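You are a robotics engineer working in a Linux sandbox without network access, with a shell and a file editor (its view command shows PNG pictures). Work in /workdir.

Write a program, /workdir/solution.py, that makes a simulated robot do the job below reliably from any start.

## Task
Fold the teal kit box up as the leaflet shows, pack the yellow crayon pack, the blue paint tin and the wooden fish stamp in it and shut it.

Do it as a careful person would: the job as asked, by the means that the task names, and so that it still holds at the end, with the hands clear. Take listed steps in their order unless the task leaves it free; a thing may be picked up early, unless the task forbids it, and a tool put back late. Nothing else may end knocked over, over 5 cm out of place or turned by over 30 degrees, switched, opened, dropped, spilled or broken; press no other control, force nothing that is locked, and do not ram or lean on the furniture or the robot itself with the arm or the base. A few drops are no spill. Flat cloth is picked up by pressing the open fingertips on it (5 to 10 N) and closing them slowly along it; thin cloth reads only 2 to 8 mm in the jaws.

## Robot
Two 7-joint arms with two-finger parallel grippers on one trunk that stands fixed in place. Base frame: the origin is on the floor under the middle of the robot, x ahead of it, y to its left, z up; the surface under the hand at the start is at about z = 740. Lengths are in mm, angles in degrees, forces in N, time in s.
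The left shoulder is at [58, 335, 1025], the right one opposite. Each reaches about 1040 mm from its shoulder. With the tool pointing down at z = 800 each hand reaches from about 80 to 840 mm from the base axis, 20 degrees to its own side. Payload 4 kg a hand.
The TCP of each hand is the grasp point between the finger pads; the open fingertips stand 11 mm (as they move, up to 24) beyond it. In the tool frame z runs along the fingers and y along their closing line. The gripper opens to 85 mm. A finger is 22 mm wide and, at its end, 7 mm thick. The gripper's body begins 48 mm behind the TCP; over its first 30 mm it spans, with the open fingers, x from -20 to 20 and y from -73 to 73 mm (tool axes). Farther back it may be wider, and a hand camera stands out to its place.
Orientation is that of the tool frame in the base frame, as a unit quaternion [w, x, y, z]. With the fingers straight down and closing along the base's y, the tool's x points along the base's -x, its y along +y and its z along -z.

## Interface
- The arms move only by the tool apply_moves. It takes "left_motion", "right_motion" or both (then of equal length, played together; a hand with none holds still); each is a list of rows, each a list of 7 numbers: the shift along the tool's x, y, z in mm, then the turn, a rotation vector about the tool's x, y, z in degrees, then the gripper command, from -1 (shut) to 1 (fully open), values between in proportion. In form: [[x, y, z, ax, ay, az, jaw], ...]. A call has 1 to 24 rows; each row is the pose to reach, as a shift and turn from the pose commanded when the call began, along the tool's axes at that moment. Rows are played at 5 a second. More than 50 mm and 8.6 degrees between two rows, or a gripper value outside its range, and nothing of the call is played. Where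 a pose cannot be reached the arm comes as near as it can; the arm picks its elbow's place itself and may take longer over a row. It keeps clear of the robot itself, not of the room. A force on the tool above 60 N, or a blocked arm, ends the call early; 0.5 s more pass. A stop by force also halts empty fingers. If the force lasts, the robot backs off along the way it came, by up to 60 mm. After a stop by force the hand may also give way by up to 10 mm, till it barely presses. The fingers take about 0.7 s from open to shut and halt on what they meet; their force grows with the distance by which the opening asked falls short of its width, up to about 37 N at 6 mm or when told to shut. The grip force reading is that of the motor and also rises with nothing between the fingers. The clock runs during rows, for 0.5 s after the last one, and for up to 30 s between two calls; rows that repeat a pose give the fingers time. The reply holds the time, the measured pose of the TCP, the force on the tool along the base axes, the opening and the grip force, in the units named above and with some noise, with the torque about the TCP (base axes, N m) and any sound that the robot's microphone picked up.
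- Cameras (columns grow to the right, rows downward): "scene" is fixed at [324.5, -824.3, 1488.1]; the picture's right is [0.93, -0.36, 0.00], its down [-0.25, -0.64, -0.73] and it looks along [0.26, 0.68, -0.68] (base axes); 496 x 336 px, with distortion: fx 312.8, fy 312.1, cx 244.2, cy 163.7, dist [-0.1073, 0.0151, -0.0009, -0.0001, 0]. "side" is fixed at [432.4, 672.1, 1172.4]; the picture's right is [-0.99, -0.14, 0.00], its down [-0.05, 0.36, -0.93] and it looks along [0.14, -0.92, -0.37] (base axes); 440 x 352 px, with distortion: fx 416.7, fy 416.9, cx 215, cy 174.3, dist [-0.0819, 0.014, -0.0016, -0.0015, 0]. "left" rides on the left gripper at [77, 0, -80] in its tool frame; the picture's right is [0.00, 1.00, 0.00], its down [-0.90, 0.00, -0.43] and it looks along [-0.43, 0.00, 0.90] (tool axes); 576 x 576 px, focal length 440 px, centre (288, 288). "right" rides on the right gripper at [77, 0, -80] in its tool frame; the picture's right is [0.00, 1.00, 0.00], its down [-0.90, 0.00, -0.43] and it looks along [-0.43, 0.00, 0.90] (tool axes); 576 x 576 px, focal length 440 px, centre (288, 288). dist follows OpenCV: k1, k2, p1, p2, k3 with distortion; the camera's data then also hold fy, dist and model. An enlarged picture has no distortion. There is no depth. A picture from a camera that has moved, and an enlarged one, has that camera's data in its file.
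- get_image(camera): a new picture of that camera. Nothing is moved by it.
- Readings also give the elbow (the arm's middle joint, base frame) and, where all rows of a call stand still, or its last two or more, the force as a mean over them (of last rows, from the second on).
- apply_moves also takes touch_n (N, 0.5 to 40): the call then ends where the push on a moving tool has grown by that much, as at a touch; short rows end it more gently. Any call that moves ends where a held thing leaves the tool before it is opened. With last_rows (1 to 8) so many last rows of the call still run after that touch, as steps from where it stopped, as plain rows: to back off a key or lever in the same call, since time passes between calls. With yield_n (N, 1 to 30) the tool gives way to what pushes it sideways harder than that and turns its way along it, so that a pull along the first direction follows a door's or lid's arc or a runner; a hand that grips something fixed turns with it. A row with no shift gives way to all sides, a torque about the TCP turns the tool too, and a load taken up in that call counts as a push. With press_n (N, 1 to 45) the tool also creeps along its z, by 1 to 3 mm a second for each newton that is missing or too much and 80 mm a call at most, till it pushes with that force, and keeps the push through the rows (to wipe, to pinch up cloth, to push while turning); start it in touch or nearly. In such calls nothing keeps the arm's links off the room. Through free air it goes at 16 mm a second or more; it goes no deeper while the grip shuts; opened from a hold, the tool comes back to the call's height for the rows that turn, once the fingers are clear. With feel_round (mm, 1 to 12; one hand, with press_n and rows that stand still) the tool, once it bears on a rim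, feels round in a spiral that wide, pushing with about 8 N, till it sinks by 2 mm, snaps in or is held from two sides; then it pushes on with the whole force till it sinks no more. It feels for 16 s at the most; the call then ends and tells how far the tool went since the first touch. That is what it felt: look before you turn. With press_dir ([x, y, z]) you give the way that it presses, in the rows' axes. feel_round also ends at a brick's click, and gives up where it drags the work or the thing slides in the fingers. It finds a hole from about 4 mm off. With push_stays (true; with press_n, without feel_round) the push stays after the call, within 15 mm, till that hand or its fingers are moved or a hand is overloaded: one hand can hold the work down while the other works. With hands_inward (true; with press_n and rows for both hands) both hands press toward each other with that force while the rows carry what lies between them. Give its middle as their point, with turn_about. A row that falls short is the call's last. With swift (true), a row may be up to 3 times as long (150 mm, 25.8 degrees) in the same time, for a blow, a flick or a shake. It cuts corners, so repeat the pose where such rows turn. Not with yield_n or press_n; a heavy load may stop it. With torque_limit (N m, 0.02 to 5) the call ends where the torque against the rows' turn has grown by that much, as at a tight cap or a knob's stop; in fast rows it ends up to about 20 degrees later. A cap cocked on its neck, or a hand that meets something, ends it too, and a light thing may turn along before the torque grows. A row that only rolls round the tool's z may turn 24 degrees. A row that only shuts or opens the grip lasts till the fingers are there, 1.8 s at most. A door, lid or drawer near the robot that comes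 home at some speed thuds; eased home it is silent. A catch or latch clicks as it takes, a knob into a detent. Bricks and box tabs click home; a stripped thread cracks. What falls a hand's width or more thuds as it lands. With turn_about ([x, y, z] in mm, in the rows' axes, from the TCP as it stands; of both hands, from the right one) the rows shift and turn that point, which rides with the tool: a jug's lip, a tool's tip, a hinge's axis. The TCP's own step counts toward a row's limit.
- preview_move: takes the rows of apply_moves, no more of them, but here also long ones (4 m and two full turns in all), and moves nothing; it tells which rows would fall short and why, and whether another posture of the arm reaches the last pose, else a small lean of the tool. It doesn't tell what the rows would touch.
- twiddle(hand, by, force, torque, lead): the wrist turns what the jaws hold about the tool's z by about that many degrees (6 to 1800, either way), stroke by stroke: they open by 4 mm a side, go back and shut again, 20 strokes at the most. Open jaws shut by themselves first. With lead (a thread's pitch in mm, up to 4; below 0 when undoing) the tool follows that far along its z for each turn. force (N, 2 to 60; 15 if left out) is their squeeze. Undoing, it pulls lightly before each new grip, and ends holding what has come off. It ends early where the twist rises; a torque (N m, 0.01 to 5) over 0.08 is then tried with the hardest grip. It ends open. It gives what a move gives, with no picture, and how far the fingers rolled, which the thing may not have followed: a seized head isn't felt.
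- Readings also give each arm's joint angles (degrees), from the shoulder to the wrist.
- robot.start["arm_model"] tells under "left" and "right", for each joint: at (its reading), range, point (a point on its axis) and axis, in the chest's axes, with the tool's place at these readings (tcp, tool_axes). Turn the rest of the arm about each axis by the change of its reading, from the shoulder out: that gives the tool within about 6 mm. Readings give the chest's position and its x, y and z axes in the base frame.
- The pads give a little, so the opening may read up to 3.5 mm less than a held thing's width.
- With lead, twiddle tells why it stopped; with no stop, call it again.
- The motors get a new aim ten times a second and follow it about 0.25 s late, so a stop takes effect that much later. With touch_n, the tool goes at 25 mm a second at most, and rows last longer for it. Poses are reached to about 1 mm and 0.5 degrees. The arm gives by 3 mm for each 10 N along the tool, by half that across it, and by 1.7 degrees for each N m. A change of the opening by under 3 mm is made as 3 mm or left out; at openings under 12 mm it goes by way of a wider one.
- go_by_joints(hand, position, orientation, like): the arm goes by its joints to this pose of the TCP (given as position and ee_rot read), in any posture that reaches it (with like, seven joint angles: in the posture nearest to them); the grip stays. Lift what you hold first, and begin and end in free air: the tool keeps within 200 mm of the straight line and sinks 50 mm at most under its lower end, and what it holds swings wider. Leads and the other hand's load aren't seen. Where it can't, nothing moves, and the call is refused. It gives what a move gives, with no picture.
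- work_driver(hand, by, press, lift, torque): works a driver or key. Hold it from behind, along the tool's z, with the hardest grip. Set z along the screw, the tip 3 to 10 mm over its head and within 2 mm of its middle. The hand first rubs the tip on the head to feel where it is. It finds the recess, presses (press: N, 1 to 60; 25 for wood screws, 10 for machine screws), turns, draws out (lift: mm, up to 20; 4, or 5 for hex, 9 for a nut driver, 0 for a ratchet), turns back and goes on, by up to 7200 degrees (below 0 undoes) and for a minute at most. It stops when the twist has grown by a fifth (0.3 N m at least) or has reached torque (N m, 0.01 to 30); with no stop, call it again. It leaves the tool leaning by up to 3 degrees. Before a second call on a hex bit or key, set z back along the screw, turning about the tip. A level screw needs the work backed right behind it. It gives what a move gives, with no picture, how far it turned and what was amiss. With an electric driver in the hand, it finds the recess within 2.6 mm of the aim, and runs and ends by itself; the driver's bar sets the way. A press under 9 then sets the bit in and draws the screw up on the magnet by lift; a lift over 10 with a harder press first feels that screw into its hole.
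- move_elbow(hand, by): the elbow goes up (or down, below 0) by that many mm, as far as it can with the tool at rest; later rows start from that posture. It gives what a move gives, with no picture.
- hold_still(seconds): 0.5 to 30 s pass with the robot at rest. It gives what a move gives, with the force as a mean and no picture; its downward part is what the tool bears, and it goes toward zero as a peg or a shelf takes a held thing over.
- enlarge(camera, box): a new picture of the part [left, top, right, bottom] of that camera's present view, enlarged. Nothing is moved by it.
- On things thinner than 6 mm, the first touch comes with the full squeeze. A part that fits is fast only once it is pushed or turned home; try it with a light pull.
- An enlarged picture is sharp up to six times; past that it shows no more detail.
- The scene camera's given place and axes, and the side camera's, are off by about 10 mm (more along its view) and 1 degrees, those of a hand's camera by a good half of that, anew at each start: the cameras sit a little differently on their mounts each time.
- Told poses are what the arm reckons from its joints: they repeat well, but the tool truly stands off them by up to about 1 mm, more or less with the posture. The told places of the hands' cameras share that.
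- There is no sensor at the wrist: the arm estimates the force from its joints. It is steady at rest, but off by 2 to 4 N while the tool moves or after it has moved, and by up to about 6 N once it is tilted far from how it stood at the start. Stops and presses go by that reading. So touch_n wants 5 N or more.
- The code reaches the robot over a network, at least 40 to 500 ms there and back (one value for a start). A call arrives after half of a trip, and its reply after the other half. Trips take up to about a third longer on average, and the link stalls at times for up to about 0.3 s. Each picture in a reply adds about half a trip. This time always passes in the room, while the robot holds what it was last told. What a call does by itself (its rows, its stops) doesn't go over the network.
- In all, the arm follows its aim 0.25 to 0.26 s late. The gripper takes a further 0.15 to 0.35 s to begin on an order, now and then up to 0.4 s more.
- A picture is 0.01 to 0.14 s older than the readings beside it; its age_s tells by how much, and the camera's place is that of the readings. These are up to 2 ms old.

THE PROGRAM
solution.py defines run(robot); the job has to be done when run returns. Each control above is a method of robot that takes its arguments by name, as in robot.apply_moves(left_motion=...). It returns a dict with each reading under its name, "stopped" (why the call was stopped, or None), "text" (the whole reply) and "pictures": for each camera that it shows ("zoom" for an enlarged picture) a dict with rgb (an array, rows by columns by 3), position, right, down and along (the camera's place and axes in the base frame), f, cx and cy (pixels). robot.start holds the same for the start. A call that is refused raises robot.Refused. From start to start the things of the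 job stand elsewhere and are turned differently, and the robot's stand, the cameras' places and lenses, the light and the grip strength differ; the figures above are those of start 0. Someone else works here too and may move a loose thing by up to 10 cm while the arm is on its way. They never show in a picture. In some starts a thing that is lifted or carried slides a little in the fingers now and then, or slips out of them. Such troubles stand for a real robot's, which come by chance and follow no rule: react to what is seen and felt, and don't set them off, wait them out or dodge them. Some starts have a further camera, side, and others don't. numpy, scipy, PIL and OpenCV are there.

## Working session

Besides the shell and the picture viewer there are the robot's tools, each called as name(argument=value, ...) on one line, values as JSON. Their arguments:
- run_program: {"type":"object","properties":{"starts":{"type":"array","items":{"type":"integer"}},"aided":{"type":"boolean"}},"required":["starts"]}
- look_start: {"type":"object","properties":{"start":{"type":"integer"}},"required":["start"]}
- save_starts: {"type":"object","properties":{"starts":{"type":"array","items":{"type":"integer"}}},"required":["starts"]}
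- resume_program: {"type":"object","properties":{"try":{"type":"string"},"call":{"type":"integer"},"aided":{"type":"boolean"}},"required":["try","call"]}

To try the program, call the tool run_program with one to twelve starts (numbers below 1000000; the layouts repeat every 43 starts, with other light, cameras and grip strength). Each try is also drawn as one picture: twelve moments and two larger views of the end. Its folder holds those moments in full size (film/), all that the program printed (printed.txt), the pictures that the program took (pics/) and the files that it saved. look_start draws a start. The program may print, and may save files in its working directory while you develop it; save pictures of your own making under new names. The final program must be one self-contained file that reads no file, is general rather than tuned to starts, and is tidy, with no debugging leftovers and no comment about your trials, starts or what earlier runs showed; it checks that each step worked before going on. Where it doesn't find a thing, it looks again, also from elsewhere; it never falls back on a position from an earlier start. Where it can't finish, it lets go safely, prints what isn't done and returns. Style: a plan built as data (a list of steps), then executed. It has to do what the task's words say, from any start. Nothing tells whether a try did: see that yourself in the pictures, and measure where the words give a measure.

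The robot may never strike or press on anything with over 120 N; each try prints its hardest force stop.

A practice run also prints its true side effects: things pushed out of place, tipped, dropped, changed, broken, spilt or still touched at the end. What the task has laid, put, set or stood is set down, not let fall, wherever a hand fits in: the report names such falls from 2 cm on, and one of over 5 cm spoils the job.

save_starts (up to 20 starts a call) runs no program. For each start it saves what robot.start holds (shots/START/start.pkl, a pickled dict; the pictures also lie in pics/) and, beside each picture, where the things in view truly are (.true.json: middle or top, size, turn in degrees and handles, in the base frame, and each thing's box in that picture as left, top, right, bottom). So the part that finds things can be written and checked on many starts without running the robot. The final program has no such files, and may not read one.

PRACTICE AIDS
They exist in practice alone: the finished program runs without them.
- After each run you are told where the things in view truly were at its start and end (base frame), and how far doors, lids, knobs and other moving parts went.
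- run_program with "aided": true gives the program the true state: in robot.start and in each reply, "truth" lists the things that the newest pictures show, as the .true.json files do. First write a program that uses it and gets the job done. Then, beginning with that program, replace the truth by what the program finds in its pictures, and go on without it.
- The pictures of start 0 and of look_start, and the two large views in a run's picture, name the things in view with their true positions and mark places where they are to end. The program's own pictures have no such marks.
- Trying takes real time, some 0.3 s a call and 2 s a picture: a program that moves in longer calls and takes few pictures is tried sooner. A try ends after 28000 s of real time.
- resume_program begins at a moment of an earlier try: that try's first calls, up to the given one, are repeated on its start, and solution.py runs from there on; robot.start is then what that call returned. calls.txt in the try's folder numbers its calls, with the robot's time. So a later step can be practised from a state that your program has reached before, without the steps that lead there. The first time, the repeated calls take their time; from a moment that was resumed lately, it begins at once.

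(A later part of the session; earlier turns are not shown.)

```bash
cd /workdir; ls; ls dev dev/src runs; wc -l dev/src/*; cat dev/build.sh; cat dev/tail.py
```

```text
dev
pics
runs
shots
solution.py
start0
dev:
__pycache__
build.sh
e1.py
e2.py
geo.py
k1.py
k2.py
k3.py
kin.py
last.sh
lib.py
m.png
m2.png
mont.py
r002.png
r007.png
rect.py
src
st.py
summ.py
t1.py
t2.py
t3.py
tail.py
top.py
vis.py

dev/src:
a_model.py
b_vision.py
c_goods.py
d_arms.py
e_job.py

runs:
004_start0
005_start0
006_start0
007_start12
008_start12
009_start12
010_start12
011_start12
012_start11
013_start11
014_start11
015_start11
016_start11
017_start11
018_start11
019_start11
020_start11
021_start11
022_start11
023_start11
024_start11
025_start11
026_start11
027_start11
028_start11
029_start11
030_start11
031_start11
032_start11
033_start11
034_start11
035_start11
036_start11
037_start11
038_start11
039_start11
040_start11
041_start11
042_start0
043_start0
044_start1
044_start13
044_start22
044_start33
  134 dev/src/a_model.py
  172 dev/src/b_vision.py
   80 dev/src/c_goods.py
  106 dev/src/d_arms.py
  582 dev/src/e_job.py
 1074 total
#!/bin/bash
# build.sh [final | stop-title]
cd /workdir
python3 - "$@" <<'P'
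import sys,glob
s='\n\n\n'.join(open(f).read().strip('\n') for f in sorted(glob.glob('dev/src/*.py')))+'\n'
a=sys.argv[1] if len(sys.argv)>1 else ''
if a!='final': s+=open('dev/tail.py').read()+f'STOP={a!r}\n'
open('solution.py','w').write(s); compile(s,'solution.py','exec'); print(s.count('\n'),'lines')
P


# ================= DEBUG TAIL
import pickle as _pk, glob as _glob, time as _time
np.set_printoptions(suppress=True, precision=1, linewidth=220)
_N={'right side':'nS','left side':'fS','right front ear':'nFE','left front ear':'fFE','right back ear':'nBE','left back ear':'fBE','front wall':'h0','wall top':'h1','inner wall':'h2','back wall':'BW','lid':'LID','right lid wing':'nW','left lid wing':'fW','lid flap':'FL'}
_M={'near side':'nS','far side':'fS','near front ear':'nFE','far front ear':'fFE','near back ear':'nBE','far back ear':'fBE','front wall':'h0','wall top':'h1','inner wall':'h2','back wall':'BW','lid':'LID','near wing':'nW','far wing':'fW','flap':'FL'}
class _Spy:
    def __init__(s, robot): s.r=robot; s.n=0; s.th={}; s.shown={}; s.job=None; s.log=open('moves.txt','w'); s.eat(robot.start); s.t=robot.start['t']; s.pics=0
    def eat(s, r):
        t=r.get('truth') or []
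        if isinstance(t,dict): t=t['things']
        s.th.update({e['name'].replace('teal kit box','').strip():e for e in t})
    def state(s, full=False):
        a={_N[k]:round(v.get('now',0)) for k,v in s.th.items() if k in _N}
        out=' '.join(f'{k}={v}' for k,v in a.items() if (abs(v)>1 if full else abs(v-s.shown.get(k,0))>1))
        if not full: s.shown.update({k:v for k,v in a.items() if abs(v-s.shown.get(k,0))>1})
        b=s.th.get(''); f=s.job and s.job.frame
        if b and f: out+=f" box{f.from_base([*b['centre'][:2],740])[:2]} {wrap(b['yaw']-f.yaw,-90,180):.1f}"+(f" tilt{b['tilt']}" if b.get('tilt') else '')
        return out
    def __getattr__(s, name):
        v=getattr(s.r,name)
        if name in('start','Refused'): return v
        def call(**kw):
            r=v(**kw); s.n+=1; s.eat(r); s.t=r.get('t',s.t)
            import sys
            fr=sys._getframe(1); chain=[]
            while fr and fr.f_code.co_name not in('carry_out','run'):
                if fr.f_code.co_name not in('move','trace','shift','<listcomp>','counted','_look','_fit'): chain.append(f'{fr.f_code.co_name}:{fr.f_lineno}')
                fr=fr.f_back
            line=f"[{s.n}] {s.t:.0f} {'>'.join(chain[::-1])} "
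            if name=='get_image': s.pics+=1; line+=f"pic {kw['camera']}"
            else:
                f=(s.job and s.job.frame) or ROOM
                for h in(LEFT,RIGHT):
                    if h+'_motion' in kw or name=='hold_still':
                        w,*q=r[h+'_ee_rot']; R=Rotation.from_quat([*q,w]).as_matrix(); g=r[h+'_finger_gap']
                        line+=f" {h[0]}:{f.from_base(r[h+'_position']+R@fingertip(R,min(g,85)).point)} F{np.array(r[h+'_force'])@f.axes} g{g:.0f}"
                line+=' '+s.state()
                extra=[l for l in r['text'].split('\n') if not l.startswith(('t:','left_','right_','chest','left joints','right joints','stops so far'))]
                if extra:
                    line+=f' TEXT{extra}'
                    if not any('as was asked' in l for l in extra): print('   ',line[:420])
            s.log.write(line+'\n'); s.log.flush()
            return r
        return call
_fit0=fit_box
def fit_box(views,frame,angles,creases=(),**kw):
    out=_fit0(views,frame,angles,creases,**kw)
    b=_spy.th.get(''); f=out[0]
    err=f"err{-f.from_base([*b['centre'][:2],740])[:2]} {-wrap(b['yaw']-f.yaw,-90,180):.1f}" if b else ''
    _spy.log.write(f"   fit {len(views)} share {out[2]:.2f} {np.array(f)} {err} "+' '.join(f'{_M[k]}={v:.0f}' for k,v in out[1].items())+(f' mounts {[v.mount for v in views[:2]]}' if kw.get('calibrate') else '')+'\n')
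    _spy.fit=f"share {out[2]:.2f} {np.array(f)} {err} est: "+' '.join(f'{_M[k]}={v:.0f}' for k,v in out[1].items() if k in creases)
    return out
_find0=find_good
def find_good(view,good,top,near,radius):
    f=_find0(view,good,top,near,radius); name=[k for k,v in GOODS.items() if v is good][0]
    t=[v for k,v in _spy.th.items() if name in k]
    _spy.log.write(f"   find {name} {f and np.array(f)} "+(f"err {np.array([f.x-t[0]['centre'][0],f.y-t[0]['centre'][1],wrap(f.yaw-t[0]['yaw'],-90,180)])} z{t[0]['centre'][2]}" if f and t else '')+'\n')
    return f
def run(robot):
    global _spy
    _spy=_Spy(robot); job=Job(_spy); _spy.job=job; first=0; saved={}; _spy.fit=''
    key=lambda r:(r['t'],*r['left_position'],*r['right_position'])
    if robot.start['t']>0:
        for f in sorted(_glob.glob('/workdir/runs/*/job.pkl'))[::-1]:
            try: d=_pk.load(open(f,'rb'))
            except Exception: continue
            k=key(robot.start); m=[q for q in d if abs(q[0]-k[0])<25 and np.abs(np.subtract(q[1:],k[1:])).max()<0.6]
            if m:
                first,st,th=d[min(m,key=lambda q:abs(q[0]-k[0]))]; _spy.th={**th,**_spy.th}
                for a,v in st.items(): setattr(job,a,Frame(*v) if a in('frame','berth') and v else v)
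                first=[s.title for s in PLAN].index(first)+1
                job.arms.aim={h:a._replace(gap=OPEN) for h,a in job.arms.aim.items()}
                print('restored',f,first); break
        else: print('NOT RESTORED'); return
    for step in PLAN[first:]:
        n0=[0]; act=step.action
        def counted(*a): n0[0]+=1; _spy.log.write(f'== {step.title} #{n0[0]}\n'); return act(*a)
        ok=carry_out(job,step._replace(action=counted))
        print(f"[{_spy.n}] t={_spy.t:.0f} {step.title} x{n0[0]} {'ok' if ok else 'FAILED'} | {_spy.fit} | {_spy.state(True)}")
        saved[key(job.arms.reading)]=(step.title,{a:(tuple(v) if isinstance(v,Frame) else v) for a,v in vars(job).items() if a not in('robot','arms','views')},dict(_spy.th))
        _pk.dump(saved,open('job.pkl','wb'))
        if not ok or (STOP and STOP in step.title): job.clear(); return
    print('ALL DONE')
```

```bash
cd /workdir; cat dev/src/a_model.py dev/src/b_vision.py
```

```text
"""Fold the teal kit box, pack the crayons, the paint tin and the fish stamp in it, and shut it.

Lengths are in mm, angles in degrees, forces in N. The box frame has its origin on the table under the
middle of the base panel; Y points to the front wall and X across the box, away from the robot.
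The job is the list PLAN at the end: each step has an action and a check, and is tried again if it fails.
"""
import math
import re
from collections import namedtuple

import cv2
import numpy as np
from scipy.ndimage import map_coordinates
from scipy.optimize import least_squares, minimize
from scipy.spatial.transform import Rotation

X, Y, Z = np.eye(3)
LEFT, RIGHT = "left", "right"
TABLE = 740.0


class Trouble(Exception):
    """Something did not go as the step expects."""


# ---------------------------------------------------------------- geometry

def vec(x, y, z=0.0):
    return np.array([x, y, z], float)


def sin(angle):
    return math.sin(math.radians(angle))


def cos(angle):
    return math.cos(math.radians(angle))


def turn(axis, angle):
    return Rotation.from_rotvec(np.asarray(axis, float) * angle, degrees=True).as_matrix()


def rotation_vector(axes):
    return Rotation.from_matrix(axes).as_rotvec(degrees=True)


def wrap(angle, low, period):
    return (angle - low) % period + low


class Frame(namedtuple("Frame", "x y yaw")):
    """Where a thing lies on the table."""

    @property
    def axes(self):
        return turn(Z, self.yaw)

    def to_base(self, points):
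        return np.asarray(points, float) @ self.axes.T + (self.x, self.y, TABLE)

    def from_base(self, points):
        return (np.asarray(points, float) - (self.x, self.y, TABLE)) @ self.axes


# ---------------------------------------------------------------- the card blank

CARD = 3.0
WALL = 53.0
LID = 183.0
Panel = namedtuple("Panel", "parent hinge out outline")


def panel(parent, hinge, out, outline):
    """A panel of the flat blank: a point of its crease, the way it reaches from there, its corners."""
    return Panel(parent, vec(*hinge, CARD / 2), out, np.array([vec(x, y, CARD / 2) for x, y in outline]))


def mirrored(half):
    return half + [(-x, y) for x, y in reversed(half)]


def blank():
    panels = {
        "base": panel(None, (0, 0), X, mirrored([(91.5, -96.5), (91.5, 96.5)])),
        "front wall": panel("base", (0, 96.5), Y, mirrored([(93.5, 96.5), (93.5, 149.5)])),
        "wall top": panel("front wall", (0, 149.5), Y, mirrored([(89, 149.5), (89, 156.5)])),
        "inner wall": panel("wall top", (0, 156.5), Y, mirrored(
            [(89, 156.5), (86.5, 208.3), (68, 208.3), (66, 211), (36, 211), (34, 208.3)])),
        "back wall": panel("base", (0, -96.5), -Y, mirrored([(93.5, -96.5), (93.5, -149.5)])),
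        "lid": panel("back wall", (0, -149.5), -Y, mirrored([(87, -149.5), (87, -332.5)])),
        "flap": panel("lid", (0, -332.5), -Y, mirrored([(82, -332.5), (70.5, -377.5)])),
    }
    side = [(91.5, -93.2), (145, -93.2), (145, 93.2), (91.5, 93.2)]
    ear = [(94, 93.2), (143.2, 93.2), (143.2, 134), (133, 152.5), (94, 152.5)]
    wing = [(87, -156), (98, -158), (110, -166), (120, -177), (128, -191), (132.5, -205), (132.5, -308), (87, -325)]
    for where, sx in (("far", 1), ("near", -1)):
        panels[f"{where} side"] = panel("base", (91.5 * sx, 0), X * sx, [(x * sx, y) for x, y in side])
        panels[f"{where} wing"] = panel("lid", (87 * sx, -245), X * sx, [(x * sx, y) for x, y in wing])
        for end, sy in (("front", 1), ("back", -1)):
            panels[f"{where} {end} ear"] = panel(
                f"{where} side", (118 * sx, 93.2 * sy), Y * sy, [(x * sx, y * sy) for x, y in ear])
    return panels


PANELS = blank()


def folded(angles):
    """The turn and shift that take each flat panel to its place when the creases stand at these angles."""
    places = {"base": (np.eye(3), np.zeros(3))}
    for name, p in PANELS.items():
        if p.parent:
            axes, shift = places[p.parent]
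            bend = turn(np.cross(p.out, Z), angles.get(name, 0.0))
            places[name] = axes @ bend, axes @ (p.hinge - bend @ p.hinge) + shift
    return places


def border(outline, spacing=7.0):
    """Points along an outline, each with a neighbour 1 mm further along it."""
    points, ahead = [], []
    for a, b in zip(outline, np.roll(outline, -1, axis=0)):
        length = np.linalg.norm(b - a)
        count = int(length / spacing)
        for k in range(count):
            points.append(a + (b - a) * (k + 0.5) / count)
            ahead.append(points[-1] + (b - a) / length)
    return np.array(points), np.array(ahead)


BORDERS = {name: border(p.outline) for name, p in PANELS.items()}


# ---------------------------------------------------------------- pictures

MOUNT_DOUBT = np.array([5.0, 5.0, 5.0, 0.6, 0.6, 0.6])


def white_balanced(rgb):
    rgb = cv2.GaussianBlur(np.asarray(rgb, np.float32), (0, 0), 0.7)
    level = rgb.mean(axis=2)
    grey = (np.ptp(rgb, axis=2) < 0.25 * level) & (level > 50) & (level < 215)
    if grey.sum() < 500:
        return rgb
    return rgb / np.median(rgb[grey] / level[grey, None], axis=0).astype(np.float32)


class View:
    """A picture with its camera. The mount is the camera's shift and turn from where it is told to be."""

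    def __init__(self, picture, camera, mount=np.zeros(6)):
        self.picture, self.camera, self.mount = picture, camera, mount
        self.rgb = white_balanced(picture["rgb"])
        red, green, blue = np.moveaxis(self.rgb, 2, 0)
        self.tealness = green - red
        self.teal = (self.tealness > 0.2 * (green + red + 20)) & (green > 0.75 * blue)
        self.dark = (self.rgb.max(axis=2) < 45) & ~self.teal
        self.vote = np.where(self.teal, 1.0, np.where(self.dark, 0.0, -1.0))

    def pose(self):
        axes = np.column_stack([self.picture[k] for k in ("right", "down", "along")])
        return self.picture["position"] + axes @ self.mount[:3], axes @ turn(self.mount[3:], 1.0)

    def project(self, points):
        lens = self.picture
        place, axes = self.pose()
        local = (points - place) @ axes
        x, y = np.moveaxis(local[..., :2] / np.maximum(local[..., 2:], 1.0), -1, 0)
        if lens.get("dist") is not None:
            k1, k2, p1, p2, k3 = lens["dist"]
            r = np.minimum(x * x + y * y, 2.0)
            gain = 1 + k1 * r + k2 * r ** 2 + k3 * r ** 3
            x, y = (x * gain + 2 * p1 * x * y + p2 * (r + 2 * x * x),
                    y * gain + 2 * p2 * x * y + p1 * (r + 2 * y * y))
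        return np.stack([lens["cx"] + lens["f"] * x, lens["cy"] + (lens.get("fy") or lens["f"]) * y], axis=-1)

    @staticmethod
    def read(image, pixels, outside=0.0):
        where = [pixels[..., 1], pixels[..., 0]]
        if image.ndim == 3:
            return np.stack([map_coordinates(c, where, order=1, cval=outside) for c in np.moveaxis(image, 2, 0)], -1)
        return map_coordinates(image.astype(np.float32), where, order=1, cval=outside)

    def from_above(self, image, xs, ys, height):
        """The image as it falls on a level plane; rows follow xs and columns ys."""
        grid = np.stack(np.broadcast_arrays(xs[:, None], ys[None, :], TABLE + height), axis=-1)
        return self.read(image, self.project(grid))

    def onto_card(self, frame, places, name, points):
        """Points of a flat panel, taken to that face of the folded panel which the camera sees."""
        axes, shift = places[name]
        middle = axes @ PANELS[name].hinge + shift
        face = np.sign((frame.from_base(self.pose()[0]) - middle) @ axes[:, 2]) * CARD / 2
        return frame.to_base((points + Z * face) @ axes.T + shift)

    def silhouette(self, frame, angles):
        places = folded(angles)
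        mask = np.zeros(self.teal.shape, np.uint8)
        for name, p in PANELS.items():
            corners = self.project(self.onto_card(frame, places, name, p.outline))
            cv2.fillPoly(mask, [np.clip(corners * 8, -4e4, 4e4).astype(np.int32)], 1, shift=3)
        return cv2.morphologyEx(mask, cv2.MORPH_CLOSE, np.ones((5, 5), np.uint8))

    def agreement(self, frame, angles):
        return float((self.vote * self.silhouette(frame, angles)).sum())

    def edges(self, frame, angles, reach):
        """Where the card's rim shows within reach pixels of where it is expected.

        Returns (panel, flat points, normals, pixels found) for each panel, and how many points were sought.
        """
        places, mask = folded(angles), self.silhouette(frame, angles)
        steps = np.arange(-reach - 1.5, reach + 1.6, 0.5)
        found, sought = [], 0
        for name, (points, ahead) in BORDERS.items():
            at = self.project(self.onto_card(frame, places, name, points))
            along = self.project(self.onto_card(frame, places, name, ahead)) - at
            normal = along[:, ::-1] * (1, -1) / (np.linalg.norm(along, axis=1, keepdims=True) + 1e-9)
            side = self.read(mask, at - 4 * normal, np.nan) - self.read(mask, at + 4 * normal, np.nan)
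            rim = np.abs(np.nan_to_num(side)) > 0.9
            points, at, normal = points[rim], at[rim], normal[rim] * np.sign(side[rim, None])
            profile = self.read(self.tealness, at[:, None] + steps[:, None] * normal[:, None], np.nan)
            fall = np.nan_to_num(profile[:, :-6] - profile[:, 6:])
            weight = np.maximum(fall - 0.6 * fall.max(axis=1, keepdims=True, initial=0), 0)
            weight *= np.abs(np.arange(fall.shape[1]) - fall.argmax(axis=1)[:, None]) <= 5
            at = at + normal * (weight @ steps[3:-3] / (weight.sum(axis=1) + 1e-9))[:, None]
            inside, beyond = self.read(self.vote, at - 3.5 * normal), self.read(self.vote, at + 4.5 * normal)
            good = (inside > 0.5) & (beyond < -0.5) & (weight.sum(axis=1) > 0)
            sought += int((inside != 0).sum())
            if good.any():
                found.append((name, points[good], normal[good], at[good]))
        return found, sought


# ---------------------------------------------------------------- finding the box

def search_box(views, angles, guess, shift, yaw_range):
    """The place within shift of the guess where the card's silhouette best covers the teal in the views."""
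    cell = 5.0
    span = np.arange(-450, 451, cell)
    wide = np.arange(-450 - shift, 451 + shift, cell)
    seen = [v.from_above(v.vote, guess.x + wide, guess.y + wide, CARD) for v in views]
    best = (-np.inf, guess)
    for yaw in guess.yaw + np.arange(-yaw_range, yaw_range + 1, 3.0):
        frame, places, score = guess._replace(yaw=yaw), folded(angles), 0.0
        for view, votes in zip(views, seen):
            eye = view.pose()[0]
            shape = np.zeros((len(span),) * 2, np.uint8)
            for name, p in PANELS.items():
                corners = view.onto_card(frame, places, name, p.outline)
                drop = (eye[2] - TABLE - CARD) / np.maximum(eye[2] - corners[:, 2:], 30.0)
                cells = ((eye + (corners - eye) * drop)[:, :2] - (guess.x, guess.y) - span[0]) / cell
                cv2.fillPoly(shape, [np.round(cells[:, ::-1]).astype(np.int32)], 1)
            pattern = 2.0 * shape - cv2.dilate(shape, np.ones((9, 9), np.uint8))
            pattern = pattern.astype(np.float32)
            evidence = np.where(votes > 0, votes, 0.3 * votes).astype(np.float32)
            score = score + cv2.matchTemplate(evidence, pattern, cv2.TM_CCORR)
        i, j = np.unravel_index(score.argmax(), score.shape)
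        if score[i, j] > best[0]:
            best = score[i, j], Frame(guess.x - shift + i * cell, guess.y - shift + j * cell, yaw)
    return best[1]


def fit_box(views, frame, angles, creases=(), calibrate=False, reaches=(14, 8, 4, 3)):
    """Fit the box's place, the given creases and, if asked, the cameras' mounts to the rim of the card.

    Returns the place, the angles and the share of the expected rim that the views confirm.
    """
    cameras = sorted({v.camera for v in views}) if calibrate else []
    mounts = {v.camera: v.mount for v in views}
    start = np.concatenate([frame, [angles.get(c, 0.0) for c in creases], *[mounts[c] for c in cameras]])
    prior = np.concatenate([start[:3 + len(creases)], np.zeros(6 * len(cameras))])
    doubt = np.concatenate([[30, 30, 10], np.full(len(creases), 6.0), np.tile(MOUNT_DOUBT, len(cameras))])

    def unpack(values):
        for view in views:
            if view.camera in cameras:
                view.mount = values[3 + len(creases):].reshape(-1, 6)[cameras.index(view.camera)]
        return Frame(*values[:3]), {**angles, **dict(zip(creases, values[3:]))}

    def misses(values, matches):
        place, bends = unpack(values)
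        places = folded(bends)
        return np.concatenate([np.zeros(0)] + [
            ((view.project(view.onto_card(place, places, name, points)) - pixels) * normals).sum(axis=1)
            for view, (found, _) in zip(views, matches) for name, points, normals, pixels in found])

    def residuals(values, matches, scale):
        miss = misses(values, matches) / scale
        return np.concatenate([scale * np.sign(miss) * np.sqrt(np.log1p(miss ** 2)), (values - prior) / doubt])

    values = start
    for reach in reaches:
        matches = [v.edges(*unpack(values), reach) for v in views]
        values = least_squares(residuals, values, x_scale=doubt, max_nfev=8, args=(matches, reach / 4)).x
    confirmed = (np.abs(misses(values, matches)) < 2).sum()
    return (*unpack(values), confirmed / max(60, sum(sought for _, sought in matches)))


def likeliest(views, frame, angles, choices):
    """Of several states of some creases, the one whose silhouette fits best; the earlier wins a near tie."""
    scores = np.array([sum(view.agreement(frame, {**angles, **choice}) for view in views) for choice in choices])
    return choices[int(np.argmax(scores > scores.max() - 40))]
```

```bash
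cd /workdir; cat dev/src/c_goods.py dev/src/d_arms.py
```

```text
# ---------------------------------------------------------------- finding the goods

def is_yellow(red, green, blue):
    return (green > 2.1 * blue + 10) & (red < 1.4 * green) & (red > 0.9 * green)


def is_blue(red, green, blue):
    return (blue > 1.5 * red + 10) & (blue > 1.35 * green)


def is_fish(red, green, blue):
    """The red of the fish's stripes and fins, but not the dots on the paint tin."""
    on_tin = cv2.blur(is_blue(red, green, blue).astype(np.float32), (13, 13)) > 0.15
    return (red > 1.65 * green) & (red > 1.9 * blue) & (red > 90) & ~on_tin


def is_foreign(red, green, blue):
    """Neither the grey table nor the teal card."""
    return (red > 1.3 * blue + 8) | is_blue(red, green, blue)


# size; its colour, with the window in which that is sought and the share that it must fill there;
# the side that is gripped across (0: its length, 1: its width); its place in the box
Good = namedtuple("Good", "size colour window share across slot")
GOODS = {
    "crayon pack": Good((95, 48, 18), is_yellow, 56, 0.35, 1, Frame(-29, 25, 0)),
    "paint tin": Good((100, 52, 19), is_blue, 60, 0.35, 1, Frame(0, -50, 0)),
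    "fish stamp": Good((60, 44, 20), is_fish, 30, 0.1, 0, Frame(52, 24, 90)),
}


def outline_score(view, size, top, poses):
    """How well a block's top shows at this height for each (x, y, yaw, % of its size): clear rim, even margin."""
    c, s = np.cos(np.radians(poses[:, 2]))[:, None, None], np.sin(np.radians(poses[:, 2]))[:, None, None]
    out = np.array([(1, 0), (0, 1), (-1, 0), (0, -1)])[:, None, :]
    half = np.array(size[:2]) / 2
    rim = (out + np.linspace(-0.75, 0.75, 7)[None, :, None] * out[..., ::-1]) * half

    def colours(offset):
        u, v = np.moveaxis(rim * poses[:, 3, None, None, None] / 100 + offset * out, -1, 0)
        x, y = poses[:, 0, None, None] + c * u - s * v, poses[:, 1, None, None] + s * u + c * v
        return view.read(view.rgb, view.project(np.stack([x, y, np.full_like(x, TABLE + top)], axis=-1)))

    inner, outer = colours(-1.6), colours(1.6)
    contrast = np.log(4 + np.linalg.norm(inner - outer, axis=-1)).mean(axis=(1, 2))
    margin = inner.reshape(len(poses), -1, 3)
    uneven = np.linalg.norm(margin - np.median(margin, axis=1, keepdims=True), axis=-1)
    return contrast - np.log(6 + uneven).mean(axis=1)


def spot_good(view, good, top, near, radius):
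    """The place within radius of near (x, y) where the thing's colour is densest, or None."""
    cell = 2.0
    span = np.arange(-radius - 40, radius + 41, cell)
    rgb = np.moveaxis(view.from_above(view.rgb, near[0] + span, near[1] + span, top), 2, 0)
    mask = good.colour(*rgb).astype(np.float32)
    density = cv2.blur(mask, (round(good.window / cell),) * 2) * (np.hypot(span[:, None], span) <= radius)
    if density.max() < good.share:
        return None
    i, j = np.unravel_index(density.argmax(), density.shape)
    mask *= np.hypot(span[:, None] - span[i], span - span[j]) < 1.2 * good.window
    return np.array(near[:2]) + (mask.sum(axis=1) @ span, mask.sum(axis=0) @ span) / mask.sum()


def find_good(view, good, top, near, radius):
    """Where the thing lies, with the yaw of its long side, or None."""
    spot = spot_good(view, good, top, near, radius)
    if spot is None:
        return None
    shifts = np.arange(-12, 12.1, 2.0)
    grid = np.meshgrid(spot[0] + shifts, spot[1] + shifts, np.arange(0, 180, 4.0), (95.0, 100.0, 105.0))
    grid = np.stack(grid, axis=-1).reshape(-1, 4)
    fits = [minimize(lambda q: -outline_score(view, good.size, top, q[None])[0], start, method="Nelder-Mead",
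                     options={"initial_simplex": start + np.vstack([np.zeros(4), 1.5 * np.eye(4)]),
                              "xatol": 0.2, "fatol": 0.01})
            for start in grid[np.argsort(-outline_score(view, good.size, top, grid))[:4]]]
    best = min(fits, key=lambda fit: fit.fun)
    return Frame(*best.x[:3]) if -best.fun > 0.9 and abs(best.x[3] - 100) < 10 else None


# ---------------------------------------------------------------- moving the arms

SHOULDERS = {LEFT: vec(58, 335, 1025), RIGHT: vec(58, -335, 1025)}
ARM = 715.0     # the farthest that a wrist is sent from its shoulder
HAND = 307.0    # from the wrist to the TCP
OPEN = 85.0

# A TCP pose with an opening; what is None stays as it is.
Aim = namedtuple("Aim", "place axes gap", defaults=(None, None, None))
STAY = Aim()
# How a hand is used: its axes in the box frame, the point of it that does the work, its opening.
Finger = namedtuple("Finger", "axes point gap")


def lean(to_y=0.0, yaw=0.0):
    """Tool axes: fingers down and camera toward the robot, then turned by yaw, then the wrist leant toward +Y."""
    return turn(X, -to_y) @ turn(Z, yaw) @ np.diag([-1.0, 1.0, -1.0])


def fingertip(axes, gap=0.0, x=0.0, y=0.0, back=0.0):
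    """Work with a point at the ends of the fingers, which draw back as they open."""
    length = 23.8 - 0.94 * (56.9 - math.sqrt(57.15 ** 2 - (gap / 2 - 4.9) ** 2))
    return Finger(axes, vec(x, y, length - back), gap)


def reaching(hand, point, axes, tool_point):
    """The axes, leant toward the robot as far as is needed to bring the tool's point there."""
    for tilt in range(30):
        leant = turn(Y, -tilt) @ axes
        if np.linalg.norm(point - leant @ (tool_point + HAND * Z) - SHOULDERS[hand]) < ARM:
            break
    return leant


class Arms:
    """Plays ways, which are lists of aims, and remembers what each hand was last told."""

    def __init__(self, robot):
        self.robot, self.reading = robot, robot.start
        self.aim = {hand: self.measured(hand) for hand in SHOULDERS}
        self.clicks = 0

    def measured(self, hand):
        w, *xyz = self.reading[f"{hand}_ee_rot"]
        return Aim(np.array(self.reading[f"{hand}_position"], float), Rotation.from_quat([*xyz, w]).as_matrix(),
                   min(self.reading[f"{hand}_finger_gap"], OPEN))

    def force(self, hand):
        return np.array(self.reading[f"{hand}_force"], float)

    def catch_up(self, hand):
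        self.aim[hand] = self.measured(hand)._replace(gap=self.aim[hand].gap)

    def spaced(self, hand, way, stride):
        last, aims = self.aim[hand], []
        for aim in way:
            aim = Aim(*(old if new is None else new for old, new in zip(last, aim)))
            shift, spin = aim.place - last.place, rotation_vector(last.axes.T @ aim.axes)
            count = math.ceil(max(1, np.linalg.norm(shift) / stride, np.linalg.norm(spin) / 7.5))
            aims += [Aim(last.place + shift * k, last.axes @ turn(spin, k), aim.gap)
                     for k in np.linspace(0, 1, count + 1)[1:]]
            last = aim
        return aims

    def row(self, hand, aim):
        place, axes, _ = self.aim[hand]
        return np.concatenate([(aim.place - place) @ axes, rotation_vector(axes.T @ aim.axes),
                               [2 * aim.gap / OPEN - 1]]).tolist()

    def move(self, ways, stride=40.0, touch=None, slack=8.0):
        """Play the hands' ways together, at most stride a row. Tells whether they ended at a touch."""
        aims = {hand: self.spaced(hand, way, stride) for hand, way in ways.items()}
        count = max(len(way) for way in aims.values())
        for first in range(0, count, 24):
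            part = {hand: (way + way[-1:] * count)[first:min(first + 24, count)] for hand, way in aims.items()}
            rows = {f"{hand}_motion": [self.row(hand, aim) for aim in way] for hand, way in part.items()}
            self.note(self.robot.apply_moves(**rows, **({"touch_n": touch} if touch else {})))
            self.aim.update({hand: way[-1] for hand, way in part.items()})
            stopped, text = self.reading["stopped"], self.reading["text"]
            for hand in SHOULDERS:
                if stopped or f"{hand} hand out of reach" in text:
                    self.catch_up(hand)
            if stopped and touch and "left the tool" not in text:
                return True
            if stopped:
                raise Trouble(f"the move was stopped: {stopped}")
            if any(float(short) > slack for short in re.findall(r"short by ([\d.]+) mm", text)):
                raise Trouble("a hand cannot reach its place")
        return False

    def shift(self, hand, by, stride=40.0, rest=0):
        self.move({hand: [Aim(self.aim[hand].place + by)] + [STAY] * rest}, stride)

    def grip(self, hand, gap):
        """Ask for an opening and return the one that the fingers come to."""
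        self.move({hand: [Aim(gap=gap), STAY, STAY]})
        return self.measured(hand).gap

    def wait(self, seconds):
        self.note(self.robot.hold_still(seconds=seconds))

    def note(self, reading):
        self.reading = reading
        self.clicks += reading["text"].count("click")
```

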